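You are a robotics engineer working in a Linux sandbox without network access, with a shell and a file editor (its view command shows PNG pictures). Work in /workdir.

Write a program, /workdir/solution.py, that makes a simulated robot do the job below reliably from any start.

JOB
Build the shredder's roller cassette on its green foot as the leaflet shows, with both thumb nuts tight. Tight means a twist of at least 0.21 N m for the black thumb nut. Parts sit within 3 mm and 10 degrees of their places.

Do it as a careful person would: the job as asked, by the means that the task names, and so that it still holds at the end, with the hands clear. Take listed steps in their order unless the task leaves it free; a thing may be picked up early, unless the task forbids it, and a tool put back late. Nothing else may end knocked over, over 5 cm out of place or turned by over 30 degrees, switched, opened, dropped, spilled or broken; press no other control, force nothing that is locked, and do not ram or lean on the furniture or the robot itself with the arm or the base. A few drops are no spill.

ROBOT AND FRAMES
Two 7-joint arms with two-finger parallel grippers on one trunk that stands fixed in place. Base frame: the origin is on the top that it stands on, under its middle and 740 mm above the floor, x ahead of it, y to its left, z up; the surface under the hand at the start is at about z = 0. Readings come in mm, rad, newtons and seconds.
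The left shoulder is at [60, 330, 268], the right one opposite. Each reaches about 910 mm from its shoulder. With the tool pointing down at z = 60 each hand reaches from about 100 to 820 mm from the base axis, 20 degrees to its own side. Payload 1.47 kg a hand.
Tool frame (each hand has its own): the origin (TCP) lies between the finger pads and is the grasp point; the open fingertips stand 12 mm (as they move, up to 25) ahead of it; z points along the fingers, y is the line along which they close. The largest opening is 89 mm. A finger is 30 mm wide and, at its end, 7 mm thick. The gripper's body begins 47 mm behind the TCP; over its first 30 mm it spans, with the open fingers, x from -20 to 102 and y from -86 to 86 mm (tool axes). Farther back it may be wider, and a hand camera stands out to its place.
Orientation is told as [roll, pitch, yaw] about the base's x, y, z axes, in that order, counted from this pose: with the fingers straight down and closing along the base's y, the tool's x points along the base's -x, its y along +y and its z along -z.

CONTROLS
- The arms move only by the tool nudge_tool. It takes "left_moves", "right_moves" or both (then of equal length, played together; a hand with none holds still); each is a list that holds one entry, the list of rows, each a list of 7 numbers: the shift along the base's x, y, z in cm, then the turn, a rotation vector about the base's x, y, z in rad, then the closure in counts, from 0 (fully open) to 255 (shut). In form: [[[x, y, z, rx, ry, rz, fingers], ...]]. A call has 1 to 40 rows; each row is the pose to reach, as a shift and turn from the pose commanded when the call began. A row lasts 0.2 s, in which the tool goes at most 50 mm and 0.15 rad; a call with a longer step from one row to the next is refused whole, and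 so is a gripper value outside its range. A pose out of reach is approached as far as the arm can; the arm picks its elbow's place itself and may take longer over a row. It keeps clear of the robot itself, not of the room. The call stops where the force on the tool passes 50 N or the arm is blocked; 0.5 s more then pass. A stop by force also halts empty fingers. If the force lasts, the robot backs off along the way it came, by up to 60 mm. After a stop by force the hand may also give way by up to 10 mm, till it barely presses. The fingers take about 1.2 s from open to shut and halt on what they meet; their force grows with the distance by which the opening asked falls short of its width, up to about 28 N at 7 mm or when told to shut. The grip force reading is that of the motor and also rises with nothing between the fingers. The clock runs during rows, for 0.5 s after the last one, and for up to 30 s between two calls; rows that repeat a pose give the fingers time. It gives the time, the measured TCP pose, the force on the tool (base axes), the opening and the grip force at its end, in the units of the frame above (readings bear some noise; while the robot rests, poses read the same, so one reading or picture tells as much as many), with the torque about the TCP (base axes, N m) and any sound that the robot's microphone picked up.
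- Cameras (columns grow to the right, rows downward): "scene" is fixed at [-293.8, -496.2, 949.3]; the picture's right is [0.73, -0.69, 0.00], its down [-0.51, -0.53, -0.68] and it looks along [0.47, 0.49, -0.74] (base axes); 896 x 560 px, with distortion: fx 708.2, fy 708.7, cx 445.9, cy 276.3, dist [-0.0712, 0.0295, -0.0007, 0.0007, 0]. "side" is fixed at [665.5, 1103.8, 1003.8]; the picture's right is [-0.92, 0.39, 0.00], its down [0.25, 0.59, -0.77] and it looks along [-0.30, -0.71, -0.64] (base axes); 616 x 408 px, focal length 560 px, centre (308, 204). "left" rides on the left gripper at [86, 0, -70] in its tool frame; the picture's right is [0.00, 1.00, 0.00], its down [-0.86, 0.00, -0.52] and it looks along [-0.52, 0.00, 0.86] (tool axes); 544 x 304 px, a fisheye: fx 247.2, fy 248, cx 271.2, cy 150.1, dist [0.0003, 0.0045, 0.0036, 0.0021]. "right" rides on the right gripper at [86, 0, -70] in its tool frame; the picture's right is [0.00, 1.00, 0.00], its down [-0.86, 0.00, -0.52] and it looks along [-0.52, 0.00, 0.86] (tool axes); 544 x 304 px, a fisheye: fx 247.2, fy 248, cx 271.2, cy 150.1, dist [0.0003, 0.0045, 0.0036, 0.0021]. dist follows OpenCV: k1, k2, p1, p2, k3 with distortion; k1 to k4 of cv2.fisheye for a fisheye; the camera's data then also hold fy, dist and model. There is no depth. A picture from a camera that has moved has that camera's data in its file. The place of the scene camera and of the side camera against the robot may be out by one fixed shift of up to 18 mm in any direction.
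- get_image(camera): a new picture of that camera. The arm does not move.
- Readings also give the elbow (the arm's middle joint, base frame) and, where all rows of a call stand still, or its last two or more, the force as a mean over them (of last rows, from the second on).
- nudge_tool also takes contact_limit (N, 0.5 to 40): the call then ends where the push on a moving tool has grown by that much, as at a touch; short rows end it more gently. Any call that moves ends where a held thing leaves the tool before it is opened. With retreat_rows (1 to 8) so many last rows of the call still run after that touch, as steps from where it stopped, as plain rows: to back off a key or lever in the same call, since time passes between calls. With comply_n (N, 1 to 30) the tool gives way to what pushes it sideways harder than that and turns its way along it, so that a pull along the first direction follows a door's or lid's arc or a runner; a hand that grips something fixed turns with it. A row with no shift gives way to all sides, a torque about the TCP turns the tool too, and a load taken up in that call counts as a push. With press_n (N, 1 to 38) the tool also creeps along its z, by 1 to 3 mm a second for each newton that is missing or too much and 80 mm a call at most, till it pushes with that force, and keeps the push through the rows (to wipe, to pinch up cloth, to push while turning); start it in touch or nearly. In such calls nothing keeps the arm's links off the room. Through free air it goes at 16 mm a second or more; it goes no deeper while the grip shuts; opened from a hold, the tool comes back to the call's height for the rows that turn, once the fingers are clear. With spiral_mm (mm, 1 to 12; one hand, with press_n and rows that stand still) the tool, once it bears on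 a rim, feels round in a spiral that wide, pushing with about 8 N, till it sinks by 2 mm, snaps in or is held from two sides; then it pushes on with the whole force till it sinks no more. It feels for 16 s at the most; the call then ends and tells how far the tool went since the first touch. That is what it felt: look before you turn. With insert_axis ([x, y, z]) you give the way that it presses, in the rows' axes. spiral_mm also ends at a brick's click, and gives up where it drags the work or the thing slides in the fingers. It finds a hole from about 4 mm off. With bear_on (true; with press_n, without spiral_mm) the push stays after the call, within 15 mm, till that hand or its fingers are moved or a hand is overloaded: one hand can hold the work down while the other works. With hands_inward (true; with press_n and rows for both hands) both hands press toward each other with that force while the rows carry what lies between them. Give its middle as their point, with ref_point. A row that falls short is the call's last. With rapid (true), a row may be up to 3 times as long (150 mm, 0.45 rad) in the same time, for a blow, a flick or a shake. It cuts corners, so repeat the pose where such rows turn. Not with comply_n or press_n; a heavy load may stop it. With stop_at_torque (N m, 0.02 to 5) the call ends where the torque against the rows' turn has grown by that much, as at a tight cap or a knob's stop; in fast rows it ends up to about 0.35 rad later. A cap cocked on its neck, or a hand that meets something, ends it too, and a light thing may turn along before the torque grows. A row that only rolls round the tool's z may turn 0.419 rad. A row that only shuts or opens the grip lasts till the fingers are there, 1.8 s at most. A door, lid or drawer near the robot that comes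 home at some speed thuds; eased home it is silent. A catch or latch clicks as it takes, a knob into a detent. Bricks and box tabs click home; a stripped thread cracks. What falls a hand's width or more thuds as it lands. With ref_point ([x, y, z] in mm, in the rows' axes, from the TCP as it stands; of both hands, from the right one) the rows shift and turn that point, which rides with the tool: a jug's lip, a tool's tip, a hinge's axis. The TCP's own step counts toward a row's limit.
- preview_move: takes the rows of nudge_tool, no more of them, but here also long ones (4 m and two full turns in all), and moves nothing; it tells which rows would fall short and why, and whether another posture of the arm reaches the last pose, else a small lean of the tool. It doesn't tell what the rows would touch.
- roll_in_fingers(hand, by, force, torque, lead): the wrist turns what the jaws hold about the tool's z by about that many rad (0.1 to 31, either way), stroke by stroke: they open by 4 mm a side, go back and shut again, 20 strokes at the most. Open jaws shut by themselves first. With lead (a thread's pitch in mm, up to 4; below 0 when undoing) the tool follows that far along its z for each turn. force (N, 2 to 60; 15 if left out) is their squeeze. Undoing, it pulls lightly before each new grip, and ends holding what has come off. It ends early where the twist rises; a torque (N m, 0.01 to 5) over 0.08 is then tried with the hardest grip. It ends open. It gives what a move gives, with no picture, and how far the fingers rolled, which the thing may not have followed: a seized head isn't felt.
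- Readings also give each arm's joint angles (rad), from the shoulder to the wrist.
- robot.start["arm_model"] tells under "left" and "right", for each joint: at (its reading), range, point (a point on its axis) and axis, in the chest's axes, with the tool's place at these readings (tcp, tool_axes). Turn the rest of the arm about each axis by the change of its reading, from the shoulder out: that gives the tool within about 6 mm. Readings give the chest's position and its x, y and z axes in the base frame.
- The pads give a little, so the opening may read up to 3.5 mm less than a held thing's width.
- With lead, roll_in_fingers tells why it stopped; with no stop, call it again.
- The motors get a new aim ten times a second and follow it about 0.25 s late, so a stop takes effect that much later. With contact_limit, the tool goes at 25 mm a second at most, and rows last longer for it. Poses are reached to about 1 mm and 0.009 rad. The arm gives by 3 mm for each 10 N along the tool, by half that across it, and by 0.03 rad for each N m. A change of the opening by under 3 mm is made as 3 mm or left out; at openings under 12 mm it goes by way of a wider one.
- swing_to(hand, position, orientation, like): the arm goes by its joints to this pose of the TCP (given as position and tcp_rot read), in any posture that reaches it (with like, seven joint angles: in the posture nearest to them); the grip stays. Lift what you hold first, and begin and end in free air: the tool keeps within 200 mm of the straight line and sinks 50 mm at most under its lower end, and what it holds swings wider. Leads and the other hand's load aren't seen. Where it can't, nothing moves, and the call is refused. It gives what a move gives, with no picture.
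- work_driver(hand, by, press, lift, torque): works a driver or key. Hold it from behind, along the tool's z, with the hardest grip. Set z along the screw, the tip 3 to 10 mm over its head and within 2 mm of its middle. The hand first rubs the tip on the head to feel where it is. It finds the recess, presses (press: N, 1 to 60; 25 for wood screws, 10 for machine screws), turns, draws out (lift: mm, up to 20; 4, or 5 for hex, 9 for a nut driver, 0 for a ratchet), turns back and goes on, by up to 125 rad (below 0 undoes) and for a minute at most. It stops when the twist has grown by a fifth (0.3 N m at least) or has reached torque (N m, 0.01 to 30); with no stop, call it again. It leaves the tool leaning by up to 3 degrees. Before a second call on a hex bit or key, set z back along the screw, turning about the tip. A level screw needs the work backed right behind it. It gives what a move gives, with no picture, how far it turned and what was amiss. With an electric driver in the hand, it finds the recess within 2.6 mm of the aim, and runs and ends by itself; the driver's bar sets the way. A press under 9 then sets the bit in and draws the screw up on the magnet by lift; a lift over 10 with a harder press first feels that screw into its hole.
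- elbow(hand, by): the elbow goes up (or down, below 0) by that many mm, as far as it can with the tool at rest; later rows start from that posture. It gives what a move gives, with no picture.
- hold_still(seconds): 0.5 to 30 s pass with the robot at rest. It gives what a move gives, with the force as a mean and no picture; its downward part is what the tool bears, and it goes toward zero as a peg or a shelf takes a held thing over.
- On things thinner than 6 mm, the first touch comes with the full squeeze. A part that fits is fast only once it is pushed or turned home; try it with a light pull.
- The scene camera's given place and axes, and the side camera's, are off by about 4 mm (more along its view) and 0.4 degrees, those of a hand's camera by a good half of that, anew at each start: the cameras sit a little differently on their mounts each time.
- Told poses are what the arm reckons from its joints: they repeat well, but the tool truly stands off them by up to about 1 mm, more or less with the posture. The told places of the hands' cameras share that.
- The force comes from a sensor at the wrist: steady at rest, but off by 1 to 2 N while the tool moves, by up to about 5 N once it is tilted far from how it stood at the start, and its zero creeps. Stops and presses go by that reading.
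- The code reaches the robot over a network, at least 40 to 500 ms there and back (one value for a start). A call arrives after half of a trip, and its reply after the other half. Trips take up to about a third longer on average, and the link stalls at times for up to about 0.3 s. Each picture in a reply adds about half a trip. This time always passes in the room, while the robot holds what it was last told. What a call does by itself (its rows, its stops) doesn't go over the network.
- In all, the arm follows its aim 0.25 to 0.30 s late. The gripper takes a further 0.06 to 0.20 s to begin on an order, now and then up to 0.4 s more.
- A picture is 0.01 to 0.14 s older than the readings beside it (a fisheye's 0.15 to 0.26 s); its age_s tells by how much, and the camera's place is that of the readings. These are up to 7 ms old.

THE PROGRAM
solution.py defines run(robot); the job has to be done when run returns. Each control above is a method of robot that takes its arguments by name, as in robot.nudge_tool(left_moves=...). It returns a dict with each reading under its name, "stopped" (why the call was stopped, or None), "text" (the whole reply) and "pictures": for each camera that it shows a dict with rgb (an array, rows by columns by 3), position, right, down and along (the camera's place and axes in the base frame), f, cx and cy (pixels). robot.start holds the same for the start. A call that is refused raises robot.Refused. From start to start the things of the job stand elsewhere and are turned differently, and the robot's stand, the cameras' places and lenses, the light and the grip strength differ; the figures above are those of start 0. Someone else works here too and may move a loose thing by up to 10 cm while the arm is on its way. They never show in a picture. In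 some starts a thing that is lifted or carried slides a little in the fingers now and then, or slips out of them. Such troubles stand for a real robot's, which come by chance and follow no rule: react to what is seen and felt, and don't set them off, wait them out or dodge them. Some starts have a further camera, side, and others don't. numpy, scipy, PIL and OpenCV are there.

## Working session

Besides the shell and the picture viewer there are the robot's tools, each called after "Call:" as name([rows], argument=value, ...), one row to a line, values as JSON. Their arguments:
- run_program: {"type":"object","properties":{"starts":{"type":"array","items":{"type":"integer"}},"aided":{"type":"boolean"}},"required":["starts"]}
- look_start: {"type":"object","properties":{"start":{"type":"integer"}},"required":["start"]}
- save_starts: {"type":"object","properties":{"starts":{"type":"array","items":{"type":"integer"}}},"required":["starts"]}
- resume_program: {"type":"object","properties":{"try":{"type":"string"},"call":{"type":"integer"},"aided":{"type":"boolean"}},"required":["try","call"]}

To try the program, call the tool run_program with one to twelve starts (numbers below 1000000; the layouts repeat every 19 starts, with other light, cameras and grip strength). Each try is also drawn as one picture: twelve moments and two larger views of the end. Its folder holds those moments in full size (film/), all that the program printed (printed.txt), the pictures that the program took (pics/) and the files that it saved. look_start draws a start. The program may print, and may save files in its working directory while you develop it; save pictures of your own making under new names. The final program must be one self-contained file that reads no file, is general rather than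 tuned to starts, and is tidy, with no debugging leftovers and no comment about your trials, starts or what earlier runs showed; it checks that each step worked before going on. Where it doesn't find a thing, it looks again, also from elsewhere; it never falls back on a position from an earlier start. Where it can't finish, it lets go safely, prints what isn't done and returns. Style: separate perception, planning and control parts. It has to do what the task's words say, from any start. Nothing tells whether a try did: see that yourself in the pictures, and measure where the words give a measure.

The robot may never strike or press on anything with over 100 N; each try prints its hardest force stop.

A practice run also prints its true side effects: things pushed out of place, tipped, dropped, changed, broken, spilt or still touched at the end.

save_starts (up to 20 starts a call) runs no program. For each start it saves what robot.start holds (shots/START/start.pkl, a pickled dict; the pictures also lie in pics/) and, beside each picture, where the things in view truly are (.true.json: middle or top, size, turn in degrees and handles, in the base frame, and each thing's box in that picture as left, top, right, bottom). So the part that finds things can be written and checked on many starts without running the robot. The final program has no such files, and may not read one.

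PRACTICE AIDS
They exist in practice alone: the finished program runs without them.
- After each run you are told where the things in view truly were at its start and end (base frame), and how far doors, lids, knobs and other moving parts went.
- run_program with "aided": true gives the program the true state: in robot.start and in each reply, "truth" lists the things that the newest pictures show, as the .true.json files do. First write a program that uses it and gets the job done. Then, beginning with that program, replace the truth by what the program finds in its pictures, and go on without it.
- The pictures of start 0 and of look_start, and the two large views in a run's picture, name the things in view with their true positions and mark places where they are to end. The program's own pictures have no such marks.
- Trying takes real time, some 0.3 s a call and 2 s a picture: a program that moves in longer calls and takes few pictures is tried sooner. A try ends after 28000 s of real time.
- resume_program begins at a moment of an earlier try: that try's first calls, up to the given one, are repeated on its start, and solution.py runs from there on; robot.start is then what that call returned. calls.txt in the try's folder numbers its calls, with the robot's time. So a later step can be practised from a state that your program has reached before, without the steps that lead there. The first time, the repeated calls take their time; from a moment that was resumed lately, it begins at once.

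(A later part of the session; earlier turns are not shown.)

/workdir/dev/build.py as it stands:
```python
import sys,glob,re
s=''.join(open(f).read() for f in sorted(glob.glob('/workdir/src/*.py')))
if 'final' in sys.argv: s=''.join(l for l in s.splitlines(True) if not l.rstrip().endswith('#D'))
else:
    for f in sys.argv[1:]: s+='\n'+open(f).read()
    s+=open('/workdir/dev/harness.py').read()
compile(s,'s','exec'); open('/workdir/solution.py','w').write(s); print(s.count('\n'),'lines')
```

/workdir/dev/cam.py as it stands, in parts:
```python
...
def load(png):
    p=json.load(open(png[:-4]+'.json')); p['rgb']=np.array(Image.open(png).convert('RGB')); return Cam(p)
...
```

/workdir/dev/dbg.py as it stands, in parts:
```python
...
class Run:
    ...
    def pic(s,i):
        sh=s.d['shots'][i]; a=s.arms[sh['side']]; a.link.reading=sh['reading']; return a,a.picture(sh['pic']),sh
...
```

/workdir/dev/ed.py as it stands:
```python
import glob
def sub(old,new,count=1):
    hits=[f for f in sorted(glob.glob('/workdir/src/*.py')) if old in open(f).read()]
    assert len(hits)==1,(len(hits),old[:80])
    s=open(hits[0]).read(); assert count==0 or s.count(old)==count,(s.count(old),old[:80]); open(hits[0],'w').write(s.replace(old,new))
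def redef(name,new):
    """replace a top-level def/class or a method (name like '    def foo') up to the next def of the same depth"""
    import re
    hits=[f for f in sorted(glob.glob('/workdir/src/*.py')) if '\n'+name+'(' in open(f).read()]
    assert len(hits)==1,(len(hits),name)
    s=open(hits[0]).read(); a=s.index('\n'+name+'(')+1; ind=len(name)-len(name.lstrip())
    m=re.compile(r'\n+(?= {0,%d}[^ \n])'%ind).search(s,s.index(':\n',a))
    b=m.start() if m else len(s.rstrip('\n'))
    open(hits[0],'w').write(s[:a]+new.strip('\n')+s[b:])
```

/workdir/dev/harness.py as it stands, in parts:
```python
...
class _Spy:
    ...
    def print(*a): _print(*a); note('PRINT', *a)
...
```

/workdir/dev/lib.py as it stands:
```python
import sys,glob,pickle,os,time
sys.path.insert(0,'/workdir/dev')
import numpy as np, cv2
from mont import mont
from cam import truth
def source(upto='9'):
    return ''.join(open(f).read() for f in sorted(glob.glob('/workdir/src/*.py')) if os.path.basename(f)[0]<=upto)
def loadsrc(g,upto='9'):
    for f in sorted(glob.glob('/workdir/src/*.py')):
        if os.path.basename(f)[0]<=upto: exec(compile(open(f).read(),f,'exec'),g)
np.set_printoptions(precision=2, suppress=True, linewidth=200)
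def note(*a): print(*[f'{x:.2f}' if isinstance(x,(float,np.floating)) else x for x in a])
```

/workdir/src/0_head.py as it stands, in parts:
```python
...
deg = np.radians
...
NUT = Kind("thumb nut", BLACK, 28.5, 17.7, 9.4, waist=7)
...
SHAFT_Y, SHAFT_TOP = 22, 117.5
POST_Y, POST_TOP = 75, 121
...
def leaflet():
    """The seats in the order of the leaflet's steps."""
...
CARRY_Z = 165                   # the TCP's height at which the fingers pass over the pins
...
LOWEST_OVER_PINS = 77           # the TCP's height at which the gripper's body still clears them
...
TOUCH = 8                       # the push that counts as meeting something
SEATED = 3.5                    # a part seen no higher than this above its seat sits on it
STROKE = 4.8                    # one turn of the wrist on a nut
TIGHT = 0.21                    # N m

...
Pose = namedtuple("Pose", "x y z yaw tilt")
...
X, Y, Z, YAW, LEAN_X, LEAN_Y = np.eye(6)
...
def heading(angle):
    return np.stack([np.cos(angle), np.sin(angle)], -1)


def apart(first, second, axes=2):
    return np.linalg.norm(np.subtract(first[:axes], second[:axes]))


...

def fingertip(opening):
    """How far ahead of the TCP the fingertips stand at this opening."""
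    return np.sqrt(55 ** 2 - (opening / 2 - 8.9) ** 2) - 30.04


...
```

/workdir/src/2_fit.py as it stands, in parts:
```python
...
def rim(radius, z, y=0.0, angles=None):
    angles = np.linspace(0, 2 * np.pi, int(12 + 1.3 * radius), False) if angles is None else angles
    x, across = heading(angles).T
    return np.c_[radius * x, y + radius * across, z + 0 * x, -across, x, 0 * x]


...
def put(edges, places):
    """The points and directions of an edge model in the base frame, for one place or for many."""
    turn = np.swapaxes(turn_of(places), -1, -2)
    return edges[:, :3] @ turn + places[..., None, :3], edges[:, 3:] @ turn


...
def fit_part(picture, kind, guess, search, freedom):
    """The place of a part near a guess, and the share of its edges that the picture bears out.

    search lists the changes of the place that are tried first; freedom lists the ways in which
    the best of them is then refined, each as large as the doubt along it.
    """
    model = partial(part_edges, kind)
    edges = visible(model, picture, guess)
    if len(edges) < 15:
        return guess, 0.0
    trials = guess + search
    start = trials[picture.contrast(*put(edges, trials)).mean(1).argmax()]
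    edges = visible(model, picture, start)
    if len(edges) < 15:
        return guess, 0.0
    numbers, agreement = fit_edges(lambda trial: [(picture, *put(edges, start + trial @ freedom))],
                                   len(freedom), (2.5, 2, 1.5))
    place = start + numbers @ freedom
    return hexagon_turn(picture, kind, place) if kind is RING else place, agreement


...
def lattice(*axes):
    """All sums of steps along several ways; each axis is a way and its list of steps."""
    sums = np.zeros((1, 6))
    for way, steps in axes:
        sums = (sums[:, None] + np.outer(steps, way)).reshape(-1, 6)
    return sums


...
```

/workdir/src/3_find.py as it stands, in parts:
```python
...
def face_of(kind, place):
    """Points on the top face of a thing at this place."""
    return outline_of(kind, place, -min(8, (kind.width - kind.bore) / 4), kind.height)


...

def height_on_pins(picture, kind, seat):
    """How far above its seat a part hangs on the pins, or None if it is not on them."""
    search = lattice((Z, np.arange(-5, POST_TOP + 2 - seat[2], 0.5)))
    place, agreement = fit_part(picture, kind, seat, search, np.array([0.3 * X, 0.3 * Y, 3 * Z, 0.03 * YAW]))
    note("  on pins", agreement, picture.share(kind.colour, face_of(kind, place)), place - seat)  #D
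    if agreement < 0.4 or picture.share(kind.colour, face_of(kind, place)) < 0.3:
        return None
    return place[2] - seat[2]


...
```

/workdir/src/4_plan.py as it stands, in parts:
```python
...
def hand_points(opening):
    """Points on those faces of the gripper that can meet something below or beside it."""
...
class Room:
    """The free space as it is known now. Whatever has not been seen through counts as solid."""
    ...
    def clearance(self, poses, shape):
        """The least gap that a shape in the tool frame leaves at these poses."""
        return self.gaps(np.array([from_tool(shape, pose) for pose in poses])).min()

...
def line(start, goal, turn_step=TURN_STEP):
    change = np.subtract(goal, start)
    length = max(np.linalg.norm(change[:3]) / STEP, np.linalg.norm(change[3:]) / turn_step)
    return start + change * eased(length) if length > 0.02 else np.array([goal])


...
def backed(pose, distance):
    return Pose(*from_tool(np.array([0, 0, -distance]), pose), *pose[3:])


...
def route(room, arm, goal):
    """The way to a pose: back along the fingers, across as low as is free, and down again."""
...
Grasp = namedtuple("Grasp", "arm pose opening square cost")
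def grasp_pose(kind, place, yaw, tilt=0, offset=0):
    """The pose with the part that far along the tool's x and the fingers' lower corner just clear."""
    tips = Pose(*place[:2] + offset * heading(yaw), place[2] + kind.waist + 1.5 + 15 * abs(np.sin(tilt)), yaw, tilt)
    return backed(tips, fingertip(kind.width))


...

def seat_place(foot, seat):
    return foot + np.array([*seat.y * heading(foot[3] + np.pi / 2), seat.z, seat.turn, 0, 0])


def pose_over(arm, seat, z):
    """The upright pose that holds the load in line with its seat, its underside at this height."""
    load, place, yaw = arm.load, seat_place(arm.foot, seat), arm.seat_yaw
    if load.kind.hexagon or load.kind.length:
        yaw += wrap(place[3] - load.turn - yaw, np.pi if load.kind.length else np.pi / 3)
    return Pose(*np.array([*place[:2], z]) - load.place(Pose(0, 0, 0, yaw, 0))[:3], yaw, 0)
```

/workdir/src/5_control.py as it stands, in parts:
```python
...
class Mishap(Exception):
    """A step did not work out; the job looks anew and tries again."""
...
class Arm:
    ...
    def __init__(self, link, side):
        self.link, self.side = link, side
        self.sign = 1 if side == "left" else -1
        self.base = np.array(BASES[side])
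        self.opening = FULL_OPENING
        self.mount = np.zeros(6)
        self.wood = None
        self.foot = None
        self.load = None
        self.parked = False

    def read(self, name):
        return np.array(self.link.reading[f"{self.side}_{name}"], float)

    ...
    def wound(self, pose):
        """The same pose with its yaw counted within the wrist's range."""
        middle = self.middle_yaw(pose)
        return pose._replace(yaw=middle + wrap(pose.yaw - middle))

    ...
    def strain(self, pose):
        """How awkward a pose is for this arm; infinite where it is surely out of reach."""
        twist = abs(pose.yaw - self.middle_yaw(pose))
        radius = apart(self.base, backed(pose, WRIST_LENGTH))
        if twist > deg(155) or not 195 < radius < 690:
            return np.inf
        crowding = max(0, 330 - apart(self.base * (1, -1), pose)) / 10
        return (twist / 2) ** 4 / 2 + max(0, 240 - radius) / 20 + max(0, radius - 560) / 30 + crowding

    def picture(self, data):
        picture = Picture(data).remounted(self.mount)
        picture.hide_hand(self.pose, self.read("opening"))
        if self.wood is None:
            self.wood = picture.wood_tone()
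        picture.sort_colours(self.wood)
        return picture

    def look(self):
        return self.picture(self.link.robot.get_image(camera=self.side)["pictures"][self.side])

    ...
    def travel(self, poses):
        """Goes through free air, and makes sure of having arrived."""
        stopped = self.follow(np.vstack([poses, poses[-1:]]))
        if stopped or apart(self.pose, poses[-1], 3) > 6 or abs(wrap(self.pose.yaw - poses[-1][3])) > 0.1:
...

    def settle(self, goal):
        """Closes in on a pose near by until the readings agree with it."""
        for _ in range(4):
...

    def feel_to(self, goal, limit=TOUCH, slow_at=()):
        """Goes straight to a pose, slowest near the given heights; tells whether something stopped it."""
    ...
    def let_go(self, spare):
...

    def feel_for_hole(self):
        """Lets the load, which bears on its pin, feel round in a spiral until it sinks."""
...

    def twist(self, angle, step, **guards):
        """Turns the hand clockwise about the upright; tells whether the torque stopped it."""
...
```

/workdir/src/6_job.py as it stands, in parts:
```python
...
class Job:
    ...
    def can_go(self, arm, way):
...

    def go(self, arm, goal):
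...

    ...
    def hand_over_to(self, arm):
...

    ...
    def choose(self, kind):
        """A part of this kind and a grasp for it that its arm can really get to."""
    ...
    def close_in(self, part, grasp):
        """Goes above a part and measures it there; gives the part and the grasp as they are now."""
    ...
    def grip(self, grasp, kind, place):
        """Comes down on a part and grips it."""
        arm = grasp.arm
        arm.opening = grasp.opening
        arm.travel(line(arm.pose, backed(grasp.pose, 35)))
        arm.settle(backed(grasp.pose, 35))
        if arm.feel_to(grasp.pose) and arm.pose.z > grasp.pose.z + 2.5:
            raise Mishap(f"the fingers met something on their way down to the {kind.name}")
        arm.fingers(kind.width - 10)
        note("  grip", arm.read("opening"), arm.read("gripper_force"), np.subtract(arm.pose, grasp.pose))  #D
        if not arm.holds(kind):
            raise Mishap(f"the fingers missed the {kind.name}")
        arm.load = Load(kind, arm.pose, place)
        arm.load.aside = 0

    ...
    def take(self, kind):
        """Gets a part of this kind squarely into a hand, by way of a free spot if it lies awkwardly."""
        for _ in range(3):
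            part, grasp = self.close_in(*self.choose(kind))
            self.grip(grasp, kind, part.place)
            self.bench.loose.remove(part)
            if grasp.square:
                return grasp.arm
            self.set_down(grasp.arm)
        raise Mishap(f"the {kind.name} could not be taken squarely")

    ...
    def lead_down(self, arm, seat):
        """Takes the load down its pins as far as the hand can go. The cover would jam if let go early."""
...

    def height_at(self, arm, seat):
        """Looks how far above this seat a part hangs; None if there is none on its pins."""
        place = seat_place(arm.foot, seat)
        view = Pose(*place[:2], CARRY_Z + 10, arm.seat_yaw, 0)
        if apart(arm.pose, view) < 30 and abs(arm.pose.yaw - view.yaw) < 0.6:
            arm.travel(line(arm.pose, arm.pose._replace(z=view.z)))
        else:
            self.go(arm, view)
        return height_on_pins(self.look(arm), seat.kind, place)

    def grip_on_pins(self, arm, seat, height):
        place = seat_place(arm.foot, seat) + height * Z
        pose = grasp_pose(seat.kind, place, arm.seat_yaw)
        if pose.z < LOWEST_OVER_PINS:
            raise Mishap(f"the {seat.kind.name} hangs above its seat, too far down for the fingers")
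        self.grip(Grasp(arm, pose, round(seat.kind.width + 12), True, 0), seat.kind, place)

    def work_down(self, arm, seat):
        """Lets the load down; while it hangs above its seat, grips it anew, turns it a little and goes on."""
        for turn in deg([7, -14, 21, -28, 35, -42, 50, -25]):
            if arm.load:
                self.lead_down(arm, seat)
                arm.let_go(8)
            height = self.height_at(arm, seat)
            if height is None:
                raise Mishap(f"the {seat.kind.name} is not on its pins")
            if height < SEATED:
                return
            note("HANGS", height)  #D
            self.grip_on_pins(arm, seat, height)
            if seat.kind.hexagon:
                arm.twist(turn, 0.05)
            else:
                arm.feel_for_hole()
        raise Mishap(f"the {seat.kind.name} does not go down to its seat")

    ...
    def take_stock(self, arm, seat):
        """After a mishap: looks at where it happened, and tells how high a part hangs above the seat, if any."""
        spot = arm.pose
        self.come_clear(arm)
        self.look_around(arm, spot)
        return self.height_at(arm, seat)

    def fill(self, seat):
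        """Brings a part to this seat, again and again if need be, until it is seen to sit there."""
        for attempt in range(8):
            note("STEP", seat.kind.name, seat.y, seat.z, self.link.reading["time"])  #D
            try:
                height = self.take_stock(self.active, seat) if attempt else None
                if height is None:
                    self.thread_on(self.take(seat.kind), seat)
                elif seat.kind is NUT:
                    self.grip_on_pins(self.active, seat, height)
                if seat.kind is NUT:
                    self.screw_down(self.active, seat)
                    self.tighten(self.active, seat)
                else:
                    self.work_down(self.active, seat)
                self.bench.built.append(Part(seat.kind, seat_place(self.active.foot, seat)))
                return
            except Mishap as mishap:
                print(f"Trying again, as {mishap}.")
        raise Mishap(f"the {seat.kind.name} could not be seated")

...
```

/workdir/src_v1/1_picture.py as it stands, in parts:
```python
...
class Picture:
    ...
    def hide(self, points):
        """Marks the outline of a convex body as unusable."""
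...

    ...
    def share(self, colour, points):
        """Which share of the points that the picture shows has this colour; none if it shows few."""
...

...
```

View /workdir/tmp/a.png

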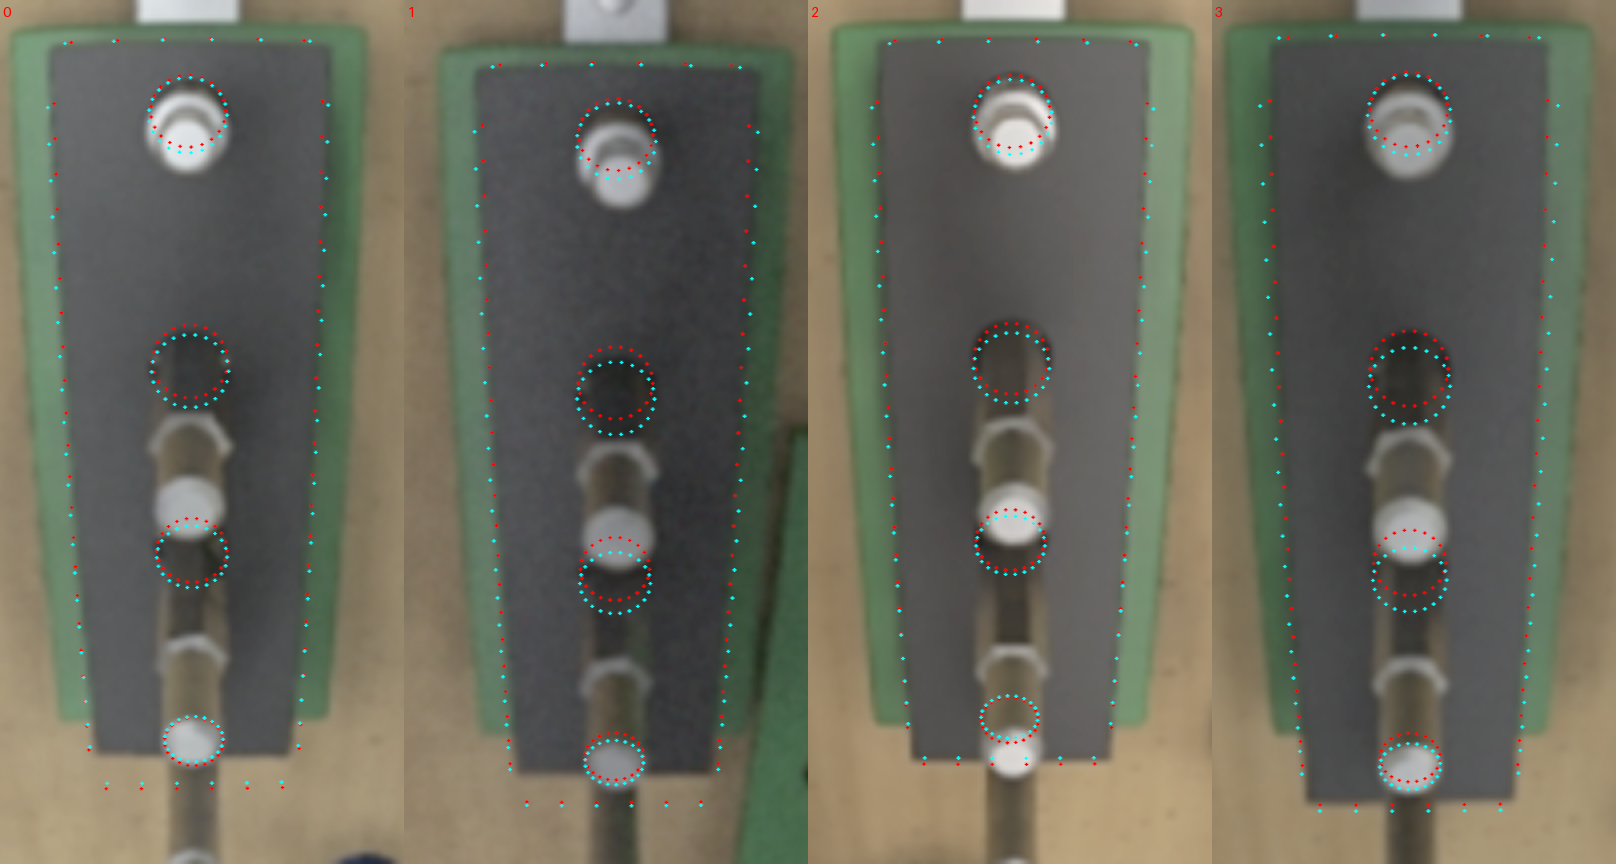

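```bash
cd /workdir/dev && cat > e1.py <<'E'
from ed import *
redef('def height_on_pins','''
def fit_on_pins(picture, foot, seat):
    """The place of the part that sits in a seat or hangs above it, or None. A bar may hang askew."""
    kind, home = seat.kind, seat_place(foot, seat)
    for y, radius in product((SHAFT_Y, -SHAFT_Y, POST_Y, -POST_Y), [8]):
        picture.hide(put(np.vstack([rim(radius, z, y) for z in (seat.z + kind.height, POST_TOP)]), foot)[0])
    askew = heading(foot[3]) @ [LEAN_X, LEAN_Y]
    search = lattice((Z, np.arange(-5, POST_TOP + 2 - seat.z, 0.5)), (askew, deg(range(-4, 5, 2)) if kind.length else [0]))
    place, agreement = fit_part(picture, kind, home, search, np.array([0.3 * X, 0.3 * Y, 3 * Z, 0.03 * YAW, 0.01 * askew]))
    note("  on pins", agreement, picture.share(kind.colour, face_of(kind, place)), place[2] - seat.z, np.degrees(place @ askew))  #D
    return place if agreement > 0.55 and picture.share(kind.colour, face_of(kind, place)) > 0.6 else None
''')
E
python3 e1.py && cat > v11.py <<'E'
# on-pins pictures: present vs absent
from dbg import *
got=[]
def note(*a): got.append(a[1:])
import dbg; dbg.note=note
S=leaflet(); res={}
for run in sys.argv[1:]:
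    r=Run(run); step=-1; last=None; key=None
    for l in r.log:
        if l.startswith('STEP'):
            k=l.split()[1:-1]
            if k!=key: step+=1; key=k
        if l.strip().startswith('pic'): last=int(l.split()[1])
        if 'on pins' in l:
            for j in (step,step+1,step+2):
                if j>=len(S): continue
                a,p,sh=r.pic(last)
                s=S[j]; pl=seat_place(a.foot,s)
                if apart(pl,a.pose)>50: continue
                if s.kind.length and j>step+1: continue
                tr=[t for t in sh['truth'] if apart(t['centre'],pl)<4 and s.kind.name.split()[-1] in t['name'] and t['centre'][2]>s.z+s.kind.height/2-3]
                fit_on_pins(p,a.foot,s)
                res.setdefault((s.kind.name,bool(tr) or (s.kind is NUT and j==step)),[]).append((run[4:],last,j-step,*got[-1]))
for k in sorted(res):
    v=np.array([x[3:] for x in res[k]]); print(k,len(v),'min',v.min(0),'max',v.max(0))
    seen={}
    for x in res[k]:
        if (k[0]=='gear cover' and k[1] and seen.setdefault(x[0],x[1])==x[1]) or (not k[1] and x[3]>.45 and x[4]>.5): print('   ',*x[:3],np.array(x[3:]))
E
python3 v11.py 024_start0 024_start4 025_start1 025_start3 025_start4 025_start5 025_start6 025_start7 025_start8 025_start15 2>&1
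```

```text
('bush', False) 22 min [ 0.09  0.   -5.77 -0.07] max [ 0.47  0.   24.41  0.06]
('bush', True) 10 min [ 0.93  1.   -0.58 -0.02] max [1.   1.   0.78 0.12]
('end plate', False) 6 min [ 0.41  0.   -6.61 -2.23] max [ 0.57  0.   -1.43  3.97]
('end plate', True) 5 min [ 0.8   1.   -0.37 -0.18] max [1.   1.   2.68 1.82]
('gear', False) 11 min [ 0.14  0.12 72.34 -0.06] max [  0.29   0.33 106.24   0.05]
('gear', True) 21 min [ 0.94  0.94 -1.28 -0.12] max [1.   1.   1.42 0.08]
('gear cover', False) 11 min [ 0.3   0.   11.32 -4.  ] max [ 0.59  0.11 89.56  2.01]
('gear cover', True) 64 min [ 0.77  0.96 -0.04 -2.22] max [ 1.    1.   12.14  4.13]
    start0 36 0 [0.77 0.96 1.11 0.14]
    start4 37 0 [ 0.98  1.   11.86 -2.08]
    start1 33 0 [0.98 0.96 1.36 0.14]
    start3 32 0 [0.9  0.96 4.8  2.04]
    start5 32 0 [ 0.98  0.96 -0.04  0.11]
    start6 32 0 [1.   0.96 0.52 0.04]
    start7 31 0 [0.91 0.96 7.43 3.83]
    start8 32 0 [ 0.83  0.96  2.17 -1.96]
    start15 32 0 [0.85 0.96 8.33 4.13]
('ring', False) 152 min [ 0.06  0.   -6.62 -0.07] max [ 0.5   1.   77.74  0.11]
    start0 45 2 [0.5  0.57 0.84 0.01]
    start1 51 1 [ 0.45  0.68 14.33  0.09]
    start1 57 1 [ 0.46  0.7  37.35  0.08]
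    start5 75 0 [ 0.45  0.62 18.86 -0.  ]
('ring', True) 28 min [ 0.69  1.   -1.31 -0.2 ] max [1.   1.   0.75 0.18]
('spacer', False) 133 min [ 0.    0.   -4.95 -0.08] max [ 0.62  0.23 84.36  0.08]
('spacer', True) 28 min [ 0.    0.77 -2.14 -0.1 ] max [1.   0.85 1.95 0.1 ]
('thumb nut', True) 10 min [ 0.9   1.   -0.49 -0.06] max [1.   1.   0.28 0.04]
```

```bash
cd /workdir/dev && cat > e2.py <<'E'
from ed import *
sub('''    for y, radius in product((SHAFT_Y, -SHAFT_Y, POST_Y, -POST_Y), [8]):
        picture.hide(put(np.vstack([rim(radius, z, y) for z in (seat.z + kind.height, POST_TOP)]), foot)[0])
''','''    for y in (SHAFT_Y, -SHAFT_Y, POST_Y, -POST_Y):
        picture.hide(put(np.vstack([rim(6.5, seat.z + kind.height, y), rim(5, POST_TOP, y)]), foot)[0])
''')
sub("if len(edges) < 15:","if len(edges) < 12:",2)
E
python3 e2.py; sed -i 's/or (not k\[1\] and x\[3\]>.45 and x\[4\]>.5)/or (not k[1] and x[3]>.45 and x[4]>.5) or (k[1] and x[3]<.75)/' v11.py; python3 v11.py 024_start0 024_start4 025_start1 025_start3 025_start4 025_start5 025_start6 025_start7 025_start8 025_start15 2>&1
```

```text
('bush', False) 22 min [ 0.09  0.   -5.6  -0.04] max [ 0.53  0.   24.6   0.04]
('bush', True) 10 min [ 0.89  1.   -0.07 -0.04] max [1.   1.   1.18 0.13]
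('end plate', False) 6 min [ 0.39  0.   -6.24 -2.1 ] max [ 0.58  0.   -2.17  3.95]
('end plate', True) 5 min [ 0.92  1.   -0.32 -0.24] max [0.97 1.   0.47 0.  ]
('gear', False) 11 min [ 0.14  0.   72.21 -0.04] max [  0.28   0.36 104.84   0.03]
('gear', True) 21 min [ 0.93  0.94 -1.21 -0.17] max [1.   1.   1.32 0.08]
('gear cover', False) 11 min [ 0.34  0.   11.7  -3.98] max [ 0.56  0.07 50.5   1.99]
('gear cover', True) 64 min [ 0.78  0.96 -0.15 -3.99] max [ 1.    1.   12.14  4.2 ]
    start0 36 0 [0.94 0.98 1.9  1.91]
    start4 37 0 [ 0.98  1.   11.86 -2.08]
    start1 33 0 [0.98 0.96 1.   0.19]
    start3 32 0 [0.87 0.96 4.31 2.14]
    start5 32 0 [ 0.98  0.96 -0.15  0.11]
    start6 32 0 [1.   0.96 0.43 0.01]
    start7 31 0 [0.91 0.96 7.3  3.83]
    start8 32 0 [ 0.83  0.96  2.07 -1.96]
    start15 32 0 [0.85 0.96 8.2  4.15]
('ring', False) 152 min [ 0.    0.   -7.08 -0.14] max [ 0.45  1.   72.4   0.11]
    start0 45 2 [0.45 0.57 0.88 0.01]
    start5 75 0 [ 0.45  0.62 18.86 -0.  ]
('ring', True) 28 min [ 0.66  1.   -1.09 -0.21] max [1.   1.   0.62 0.19]
    start1 36 0 [ 0.72  1.    0.62 -0.2 ]
    start1 61 0 [ 0.66  1.   -0.01 -0.18]
    start5 41 0 [ 0.66  1.   -0.08  0.13]
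('spacer', False) 133 min [ 0.03  0.   -1.25 -0.05] max [ 0.57  0.23 84.49  0.07]
('spacer', True) 28 min [ 0.59  0.77 -1.99 -0.12] max [0.97 0.88 1.61 0.11]
    start0 42 0 [0.59 0.88 1.1  0.03]
('thumb nut', True) 10 min [ 0.9   1.   -0.49 -0.06] max [1.   1.   0.28 0.04]
```

```bash
cd /workdir/dev && cat > e3.py <<'E'
from ed import *
sub("return place if agreement > 0.55 and","return place if agreement > 0.5 and")
sub('''def seat_place(foot, seat):
    return foot + np.array([*seat.y * heading(foot[3] + np.pi / 2), seat.z, seat.turn, 0, 0])


''','')
sub('''def fingertip(opening):''','''def seat_place(foot, seat):
    return foot + np.array([*seat.y * heading(foot[3] + np.pi / 2), seat.z, seat.turn, 0, 0])


def fingertip(opening):''')
sub('''TIGHT = 0.21''','''ASTRIDE = 24                    # the opening at which the fingers pass on both sides of a post
TIGHT = 0.21''')
sub('''    return Pose(*np.array([*place[:2], z]) - load.place(Pose(0, 0, 0, yaw, 0))[:3], yaw, 0)
''','''    return Pose(*np.array([*place[:2], z]) - load.place(Pose(0, 0, 0, yaw, 0))[:3], yaw, 0)


def pressing_poses(arm, seat, place, lean=0.6):
    """Poses that push the high end of a jammed bar level: astride its post, and leaning away from the pins."""
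    outward = arm.foot[3] + np.copysign(np.pi / 2, heading(arm.foot[3]) @ place[4:])
    top = max(place[2] - 8, seat.z - 2) + seat.kind.height
    tips = [*arm.foot[:2] + (POST_Y + 2 - 15 * np.cos(lean)) * heading(outward), top + 15 * np.sin(lean)]
    return [arm.wound(backed(Pose(*tips, *way), fingertip(ASTRIDE)))
            for way in ((outward, lean), (outward + np.pi, -lean))]
''')
sub('''        self.parked = False

    def read''','''        self.parked = False
        self.failed_grasps = []

    def read''')
sub('''not 195 < radius < 690:''','''not 215 < radius < 690:''')
sub('''        return (twist / 2) ** 4 / 2 + max(0, 240 - radius) / 20 + max(0, radius - 560) / 30 + crowding
''','''        stretch = max(0, 240 - radius) / 20 + max(0, radius - 560) / 30
        failures = sum(apart(pose, old) < 20 and abs(pose.tilt - old.tilt) < 0.1 for old in self.failed_grasps)
        return (twist / 2) ** 4 / 2 + crowding + stretch + 4 * failures
''')
sub('''        if arm.feel_to(grasp.pose) and arm.pose.z > grasp.pose.z + 2.5:
            raise Mishap(f"the fingers met something on their way down to the {kind.name}")
''','''        arm.feel_to(grasp.pose)
        if arm.pose.z > grasp.pose.z + 2.5:
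            raise Mishap(f"the fingers did not get down to the {kind.name}")
''')
sub('''            part, grasp = self.close_in(*self.choose(kind))
            self.grip(grasp, kind, part.place)
''','''            part, grasp = self.choose(kind)
            try:
                part, grasp = self.close_in(part, grasp)
                self.grip(grasp, kind, part.place)
            except Mishap:
                grasp.arm.failed_grasps.append(grasp.pose)
                raise
''')
redef('    def height_at','''
    def inspect(self, arm, seat):
        """Looks for a part in this seat or above it, and gives its place. A bar is viewed across the row."""
        yaw = arm.foot[3] + np.pi if seat.kind.length else arm.seat_yaw
        self.go(arm, arm.wound(Pose(*seat_place(arm.foot, seat)[:2], CARRY_Z + 10, yaw, 0)))
        return fit_on_pins(self.look(arm), arm.foot, seat)
''')
redef('    def grip_on_pins','''
    def grip_on_pins(self, arm, seat, place):
        pose = grasp_pose(seat.kind, place, arm.seat_yaw)
        if pose.z < LOWEST_OVER_PINS:
            raise Mishap(f"the {seat.kind.name} hangs above its seat, too far down for the fingers")
        self.grip(Grasp(arm, pose, round(seat.kind.width + 12), True, 0), seat.kind, place)

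    def press_level(self, seat, place):
        """Frees a bar that has jammed askew on the posts by pressing on its high end."""
        room = Room(self.bench)
        options = [(arm.strain(pose) + 1.5 * (arm is not self.active), arm, pose) for arm in self.arms
                   for pose in pressing_poses(arm, seat, place) if room.clearance([pose], hand_points(ASTRIDE)) > 0]
        for _, arm, pose in sorted(options, key=lambda option: option[0]):
            self.hand_over_to(arm)
            above = pose._replace(z=pose.z + 28)
            if self.can_go(arm, [*route(room, arm, above), pose]):
                arm.opening = ASTRIDE
                self.go(arm, above)
                arm.settle(above)
                arm.feel_to(pose, 2 * TOUCH)
                note("  pressed", arm.side, np.array(pose), np.subtract(arm.pose, pose), arm.read("contact_force"))  #D
                arm.opening = seat.kind.width
                return arm.travel(line(arm.pose, above))
        raise Mishap(f"the high end of the {seat.kind.name} cannot be reached")
''')
redef('    def work_down','''
    def work_down(self, seat):
        """Lets the load down, and helps it on for as long as it is seen to hang above its seat."""
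        for turn in deg([7, -14, 21, -28, 35, -42, 50, -25]):
            arm = self.active
            if arm.load:
                self.lead_down(arm, seat)
                arm.let_go(8)
            place = self.inspect(arm, seat)
            if place is None:
                raise Mishap(f"the {seat.kind.name} is not on its pins")
            if place[2] < seat.z + SEATED:
                return
            note("HANGS", place[2] - seat.z)  #D
            if seat.kind.length:
                self.press_level(seat, place)
                continue
            self.grip_on_pins(arm, seat, place)
            if seat.kind.hexagon:
                arm.twist(turn, 0.05)
            else:
                arm.feel_for_hole()
        raise Mishap(f"the {seat.kind.name} does not go down to its seat")
''')
sub('''        height = self.height_at(arm, seat)
        if most < TIGHT + 0.01 or height is None or height > SEATED:''','''        place = self.inspect(arm, seat)
        if most < TIGHT + 0.01 or place is None or place[2] > seat.z + SEATED:''')
sub('''and tells how high a part hangs above the seat, if any."""''','''and gives the place of a part on the seat's pins, if any."""''')
sub('''        return self.height_at(arm, seat)''','''        return self.inspect(arm, seat)''')
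sub('''                height = self.take_stock(self.active, seat) if attempt else None
                if height is None:''','''                place = self.take_stock(self.active, seat) if attempt else None
                if place is None:''')
sub('''self.grip_on_pins(self.active, seat, height)''','''self.grip_on_pins(self.active, seat, place)''')
sub('''self.work_down(self.active, seat)''','''self.work_down(seat)''')
E
python3 e3.py; cat > x_first.py <<'E'
_leaflet = leaflet
def leaflet(): return _leaflet()[:3]
E
cd ..; python3 dev/build.py dev/x_first.py
```

```text
1526 lines
```

Call:
run_program(starts=[3,7,15,2,9,10], aided=true)

```text
start 3: the program ran to its end; ended at 240 s after 126 calls; force stops 0; side effects: none; picture: runs/026_start3/film.png
truly, at the start (base frame, mm): cream gear middle [241.0, 199.0, 6.0], turned -145.0 degrees; cream gear middle [296.0, 406.0, 6.0], turned 98.0 degrees; black gear cover middle [359.0, -282.0, 4.0], turned -101.0 degrees; ribbed steel ring middle [286.0, 486.0, 6.0], turned -93.0 degrees; blue spacer middle [102.0, -208.0, 6.0], turned 49.0 degrees; ribbed steel ring middle [418.0, 227.0, 6.0], turned 43.0 degrees; blue spacer middle [162.0, -107.0, 6.0], turned 89.0 degrees; ribbed steel ring middle [99.0, 193.0, 6.0], turned -136.0 degrees; blue spacer middle [391.0, -133.0, 6.0], turned 28.0 degrees; ribbed steel ring middle [448.0, 396.0, 6.0], turned -78.0 degrees; blue spacer middle [163.0, 42.0, 6.0], turned -80.0 degrees; ribbed steel ring middle [607.0, 295.0, 6.0], turned -102.0 degrees; blue spacer middle [425.0, -18.0, 6.0], turned -156.0 degrees; green end plate middle [511.0, -323.0, 5.0], turned -96.0 degrees; bronze bush middle [192.0, 303.0, 9.0], turned 106.0 degrees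; bronze bush middle [478.0, 19.0, 9.0], turned -37.0 degrees
truly, at the end (base frame, mm): cream gear middle [330.0, 28.0, 24.0], turned -141.0 degrees; cream gear middle [330.0, 72.0, 24.0], turned 90.0 degrees; black gear cover middle [330.0, 50.0, 35.0], turned -90.0 degrees; ribbed steel ring middle [286.0, 486.0, 6.0], turned -93.0 degrees; blue spacer middle [102.0, -208.0, 6.0], turned 49.0 degrees; ribbed steel ring middle [418.0, 227.0, 6.0], turned 43.0 degrees; blue spacer middle [162.0, -107.0, 6.0], turned 89.0 degrees; ribbed steel ring middle [99.0, 193.0, 6.0], turned -136.0 degrees; blue spacer middle [391.0, -133.0, 6.0], turned 28.0 degrees; ribbed steel ring middle [448.0, 396.0, 6.0], turned -78.0 degrees; blue spacer middle [163.0, 42.0, 6.0], turned -80.0 degrees; ribbed steel ring middle [607.0, 295.0, 6.0], turned -102.0 degrees; blue spacer middle [425.0, -18.0, 6.0], turned -156.0 degrees; green end plate middle [511.0, -323.0, 5.0], turned -96.0 degrees; bronze bush middle [192.0, 303.0, 9.0], turned 106.0 degrees; bronze bush middle [478.0, 19.0, 9.0], turned -37.0 degrees
The cassette is built and both thumb nuts are tight.
sim 240 s, real 226 s, cpu 30 s, 126 calls, 33 pics

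start 7: the program ran to its end; ended at 272 s after 134 calls; force stops 0; side effects: none; picture: runs/026_start7/film.png
truly, at the start (base frame, mm): cream gear middle [447.0, 406.0, 6.0], turned 132.0 degrees; cream gear middle [652.0, 267.0, 6.0], turned 133.0 degrees; black gear cover middle [11.0, 174.0, 4.0], turned 141.0 degrees; ribbed steel ring middle [488.0, 582.0, 6.0], turned 61.0 degrees; blue spacer middle [56.0, -101.0, 6.0], turned -13.0 degrees; ribbed steel ring middle [312.0, 534.0, 6.0], turned -35.0 degrees; blue spacer middle [218.0, 295.0, 6.0], turned 121.0 degrees; ribbed steel ring middle [610.0, 395.0, 6.0], turned 94.0 degrees; blue spacer middle [158.0, 166.0, 6.0], turned -92.0 degrees; ribbed steel ring middle [642.0, 553.0, 6.0], turned -98.0 degrees; blue spacer middle [200.0, 119.0, 6.0], turned -63.0 degrees; ribbed steel ring middle [283.0, 351.0, 6.0], turned 160.0 degrees; blue spacer middle [131.0, -2.0, 6.0], turned 134.0 degrees; green end plate middle [240.0, -176.0, 5.0], turned -44.0 degrees; bronze bush middle [559.0, 442.0, 9.0], turned 121.0 degrees; bronze bush middle [371.0, 387.0, 9.0], turned 166.0 degrees
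truly, at the end (base frame, mm): cream gear middle [355.0, 242.0, 24.0], turned 44.0 degrees; cream gear middle [324.0, 211.0, 24.0], turned 57.0 degrees; black gear cover middle [339.0, 226.0, 35.0], turned -135.0 degrees; ribbed steel ring middle [488.0, 582.0, 6.0], turned 61.0 degrees; blue spacer middle [56.0, -101.0, 6.0], turned -13.0 degrees; ribbed steel ring middle [312.0, 534.0, 6.0], turned -35.0 degrees; blue spacer middle [218.0, 295.0, 6.0], turned 121.0 degrees; ribbed steel ring middle [610.0, 395.0, 6.0], turned 94.0 degrees; blue spacer middle [158.0, 166.0, 6.0], turned -92.0 degrees; ribbed steel ring middle [642.0, 553.0, 6.0], turned -98.0 degrees; blue spacer middle [200.0, 119.0, 6.0], turned -63.0 degrees; ribbed steel ring middle [283.0, 351.0, 6.0], turned 160.0 degrees; blue spacer middle [131.0, -2.0, 6.0], turned 134.0 degrees; green end plate middle [240.0, -176.0, 5.0], turned -44.0 degrees; bronze bush middle [559.0, 442.0, 9.0], turned 121.0 degrees; bronze bush middle [371.0, 387.0, 9.0], turned 166.0 degrees
Trying again, as the left hand did not get where it was sent (None).
The cassette is built and both thumb nuts are tight.
sim 272 s, real 263 s, cpu 34 s, 134 calls, 33 pics

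start 15: the program ran to its end; ended at 355 s after 146 calls; force stops 0; side effects: none; picture: runs/026_start15/film.png
truly, at the start (base frame, mm): cream gear middle [278.0, -32.0, 6.0], turned 127.0 degrees; cream gear middle [222.0, 248.0, 6.0], turned 2.0 degrees; black gear cover middle [280.0, -162.0, 4.0], turned 13.0 degrees; ribbed steel ring middle [335.0, 538.0, 6.0], turned -18.0 degrees; blue spacer middle [492.0, -250.0, 6.0], turned -61.0 degrees; ribbed steel ring middle [197.0, 401.0, 6.0], turned 41.0 degrees; blue spacer middle [484.0, 70.0, 6.0], turned -6.0 degrees; ribbed steel ring middle [353.0, 395.0, 6.0], turned 113.0 degrees; blue spacer middle [216.0, 158.0, 6.0], turned -75.0 degrees; ribbed steel ring middle [471.0, 607.0, 6.0], turned -28.0 degrees; blue spacer middle [435.0, -71.0, 6.0], turned 84.0 degrees; ribbed steel ring middle [483.0, 413.0, 6.0], turned -108.0 degrees; blue spacer middle [496.0, -144.0, 6.0], turned -73.0 degrees; green end plate middle [400.0, 57.0, 5.0], turned 89.0 degrees; bronze bush middle [407.0, 304.0, 9.0], turned 96.0 degrees; bronze bush middle [417.0, 222.0, 9.0], turned 139.0 degrees
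truly, at the end (base frame, mm): cream gear middle [330.0, 172.0, 24.0], turned 90.0 degrees; cream gear middle [330.0, 128.0, 24.0], turned -21.0 degrees; black gear cover middle [330.0, 150.0, 35.0], turned 90.0 degrees; ribbed steel ring middle [335.0, 538.0, 6.0], turned -18.0 degrees; blue spacer middle [492.0, -250.0, 6.0], turned -61.0 degrees; ribbed steel ring middle [197.0, 401.0, 6.0], turned 41.0 degrees; blue spacer middle [484.0, 70.0, 6.0], turned -6.0 degrees; ribbed steel ring middle [353.0, 395.0, 6.0], turned 113.0 degrees; blue spacer middle [216.0, 158.0, 6.0], turned -75.0 degrees; ribbed steel ring middle [471.0, 607.0, 6.0], turned -28.0 degrees; blue spacer middle [435.0, -71.0, 6.0], turned 84.0 degrees; ribbed steel ring middle [483.0, 413.0, 6.0], turned -108.0 degrees; blue spacer middle [496.0, -144.0, 6.0], turned -73.0 degrees; green end plate middle [400.0, 57.0, 5.0], turned 89.0 degrees; bronze bush middle [407.0, 304.0, 9.0], turned 96.0 degrees; bronze bush middle [417.0, 222.0, 9.0], turned 139.0 degrees
The cassette is built and both thumb nuts are tight.
sim 355 s, real 325 s, cpu 35 s, 146 calls, 34 pics

start 2: the program ran to its end; ended at 295 s after 154 calls; force stops 0; side effects: none; picture: runs/026_start2/film.png
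truly, at the start (base frame, mm): cream gear middle [215.0, 315.0, 6.0], turned 169.0 degrees; cream gear middle [192.0, 532.0, 6.0], turned -143.0 degrees; black gear cover middle [120.0, -93.0, 4.0], turned -91.0 degrees; ribbed steel ring middle [104.0, 484.0, 6.0], turned 30.0 degrees; blue spacer middle [228.0, -161.0, 6.0], turned -35.0 degrees; ribbed steel ring middle [348.0, 302.0, 6.0], turned 157.0 degrees; blue spacer middle [399.0, 64.0, 6.0], turned 70.0 degrees; ribbed steel ring middle [401.0, 499.0, 6.0], turned -55.0 degrees; blue spacer middle [233.0, -352.0, 6.0], turned 145.0 degrees; ribbed steel ring middle [394.0, 412.0, 6.0], turned 90.0 degrees; blue spacer middle [276.0, -106.0, 6.0], turned 168.0 degrees; ribbed steel ring middle [197.0, 161.0, 6.0], turned 45.0 degrees; blue spacer middle [510.0, -163.0, 6.0], turned -90.0 degrees; green end plate middle [377.0, -162.0, 5.0], turned -87.0 degrees; bronze bush middle [248.0, -19.0, 9.0], turned 105.0 degrees; bronze bush middle [203.0, -13.0, 9.0], turned 71.0 degrees
truly, at the end (base frame, mm): cream gear middle [280.0, 78.0, 24.0], turned 161.0 degrees; cream gear middle [280.0, 122.0, 24.0], turned 151.0 degrees; black gear cover middle [280.0, 100.0, 35.0], turned -90.0 degrees; ribbed steel ring middle [104.0, 484.0, 6.0], turned 30.0 degrees; blue spacer middle [228.0, -161.0, 6.0], turned -35.0 degrees; ribbed steel ring middle [348.0, 302.0, 6.0], turned 157.0 degrees; blue spacer middle [399.0, 64.0, 6.0], turned 70.0 degrees; ribbed steel ring middle [401.0, 499.0, 6.0], turned -55.0 degrees; blue spacer middle [233.0, -352.0, 6.0], turned 145.0 degrees; ribbed steel ring middle [394.0, 412.0, 6.0], turned 90.0 degrees; blue spacer middle [276.0, -106.0, 6.0], turned 168.0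 degrees; ribbed steel ring middle [197.0, 161.0, 6.0], turned 45.0 degrees; blue spacer middle [510.0, -163.0, 6.0], turned -90.0 degrees; green end plate middle [377.0, -162.0, 5.0], turned -87.0 degrees; bronze bush middle [248.0, -19.0, 9.0], turned 105.0 degrees; bronze bush middle [203.0, -13.0, 9.0], turned 71.0 degrees
Trying again, as the left hand did not get where it was sent (stopped in row 12 (left hand): the held thing left the tool; the commanded pose is now the measured one).
The cassette is built and both thumb nuts are tight.
sim 295 s, real 277 s, cpu 38 s, 154 calls, 39 pics

start 9: the program ran to its end; ended at 285 s after 132 calls; force stops 0; side effects: none; picture: runs/026_start9/film.png
truly, at the start (base frame, mm): cream gear middle [424.0, 57.0, 6.0], turned 40.0 degrees; cream gear middle [408.0, 169.0, 6.0], turned -82.0 degrees; black gear cover middle [247.0, -298.0, 4.0], turned -46.0 degrees; ribbed steel ring middle [187.0, 122.0, 6.0], turned 114.0 degrees; blue spacer middle [424.0, -42.0, 6.0], turned -99.0 degrees; ribbed steel ring middle [406.0, 434.0, 6.0], turned 98.0 degrees; blue spacer middle [447.0, -373.0, 6.0], turned 28.0 degrees; ribbed steel ring middle [488.0, 145.0, 6.0], turned -109.0 degrees; blue spacer middle [185.0, -161.0, 6.0], turned -123.0 degrees; ribbed steel ring middle [199.0, 293.0, 6.0], turned 37.0 degrees; blue spacer middle [488.0, -43.0, 6.0], turned -7.0 degrees; ribbed steel ring middle [501.0, 311.0, 6.0], turned 29.0 degrees; blue spacer middle [390.0, -350.0, 6.0], turned 134.0 degrees; green end plate middle [565.0, -227.0, 5.0], turned -55.0 degrees; bronze bush middle [345.0, 269.0, 9.0], turned -175.0 degrees; bronze bush middle [227.0, 218.0, 9.0], turned -38.0 degrees
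truly, at the end (base frame, mm): cream gear middle [330.0, 72.0, 24.0], turned 90.0 degrees; cream gear middle [330.0, 28.0, 24.0], turned 160.0 degrees; black gear cover middle [330.0, 50.0, 35.0], turned 90.0 degrees; ribbed steel ring middle [187.0, 122.0, 6.0], turned 114.0 degrees; blue spacer middle [424.0, -42.0, 6.0], turned -99.0 degrees; ribbed steel ring middle [406.0, 434.0, 6.0], turned 98.0 degrees; blue spacer middle [447.0, -373.0, 6.0], turned 28.0 degrees; ribbed steel ring middle [488.0, 145.0, 6.0], turned -109.0 degrees; blue spacer middle [185.0, -161.0, 6.0], turned -123.0 degrees; ribbed steel ring middle [199.0, 293.0, 6.0], turned 37.0 degrees; blue spacer middle [488.0, -43.0, 6.0], turned -7.0 degrees; ribbed steel ring middle [501.0, 311.0, 6.0], turned 29.0 degrees; blue spacer middle [390.0, -350.0, 6.0], turned 134.0 degrees; green end plate middle [565.0, -227.0, 5.0], turned -55.0 degrees; bronze bush middle [345.0, 269.0, 9.0], turned -175.0 degrees; bronze bush middle [227.0, 218.0, 9.0], turned -38.0 degrees
The cassette is built and both thumb nuts are tight.
sim 285 s, real 278 s, cpu 36 s, 132 calls, 34 pics

start 10: the program ran to its end; ended at 278 s after 131 calls; force stops 0; side effects: none; picture: runs/026_start10/film.png
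truly, at the start (base frame, mm): cream gear middle [151.0, 70.0, 6.0], turned 124.0 degrees; cream gear middle [229.0, 359.0, 6.0], turned 5.0 degrees; black gear cover middle [201.0, -104.0, 4.0], turned -119.0 degrees; ribbed steel ring middle [155.0, 205.0, 6.0], turned 115.0 degrees; blue spacer middle [219.0, -277.0, 6.0], turned 132.0 degrees; ribbed steel ring middle [338.0, 331.0, 6.0], turned -165.0 degrees; blue spacer middle [378.0, 248.0, 6.0], turned 159.0 degrees; ribbed steel ring middle [448.0, 239.0, 6.0], turned -72.0 degrees; blue spacer middle [235.0, -342.0, 6.0], turned -123.0 degrees; ribbed steel ring middle [301.0, 465.0, 6.0], turned -144.0 degrees; blue spacer middle [380.0, 83.0, 6.0], turned -116.0 degrees; ribbed steel ring middle [171.0, 528.0, 6.0], turned 152.0 degrees; blue spacer middle [327.0, -134.0, 6.0], turned -85.0 degrees; green end plate middle [410.0, -173.0, 5.0], turned 75.0 degrees; bronze bush middle [412.0, 148.0, 9.0], turned -176.0 degrees; bronze bush middle [474.0, 49.0, 9.0], turned 146.0 degrees
truly, at the end (base frame, mm): cream gear middle [280.0, 172.0, 24.0], turned 151.0 degrees; cream gear middle [280.0, 128.0, 24.0], turned 41.0 degrees; black gear cover middle [280.0, 151.0, 35.0], turned -90.0 degrees; ribbed steel ring middle [155.0, 205.0, 6.0], turned 115.0 degrees; blue spacer middle [219.0, -277.0, 6.0], turned 132.0 degrees; ribbed steel ring middle [338.0, 331.0, 6.0], turned -165.0 degrees; blue spacer middle [378.0, 248.0, 6.0], turned 159.0 degrees; ribbed steel ring middle [448.0, 239.0, 6.0], turned -72.0 degrees; blue spacer middle [235.0, -342.0, 6.0], turned -123.0 degrees; ribbed steel ring middle [301.0, 465.0, 6.0], turned -144.0 degrees; blue spacer middle [380.0, 83.0, 6.0], turned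 -116.0 degrees; ribbed steel ring middle [171.0, 528.0, 6.0], turned 152.0 degrees; blue spacer middle [327.0, -134.0, 6.0], turned -85.0 degrees; green end plate middle [410.0, -173.0, 5.0], turned 75.0 degrees; bronze bush middle [412.0, 148.0, 9.0], turned -176.0 degrees; bronze bush middle [474.0, 49.0, 9.0], turned 146.0 degrees
The cassette is built and both thumb nuts are tight.
sim 278 s, real 262 s, cpu 36 s, 131 calls, 33 pics
```

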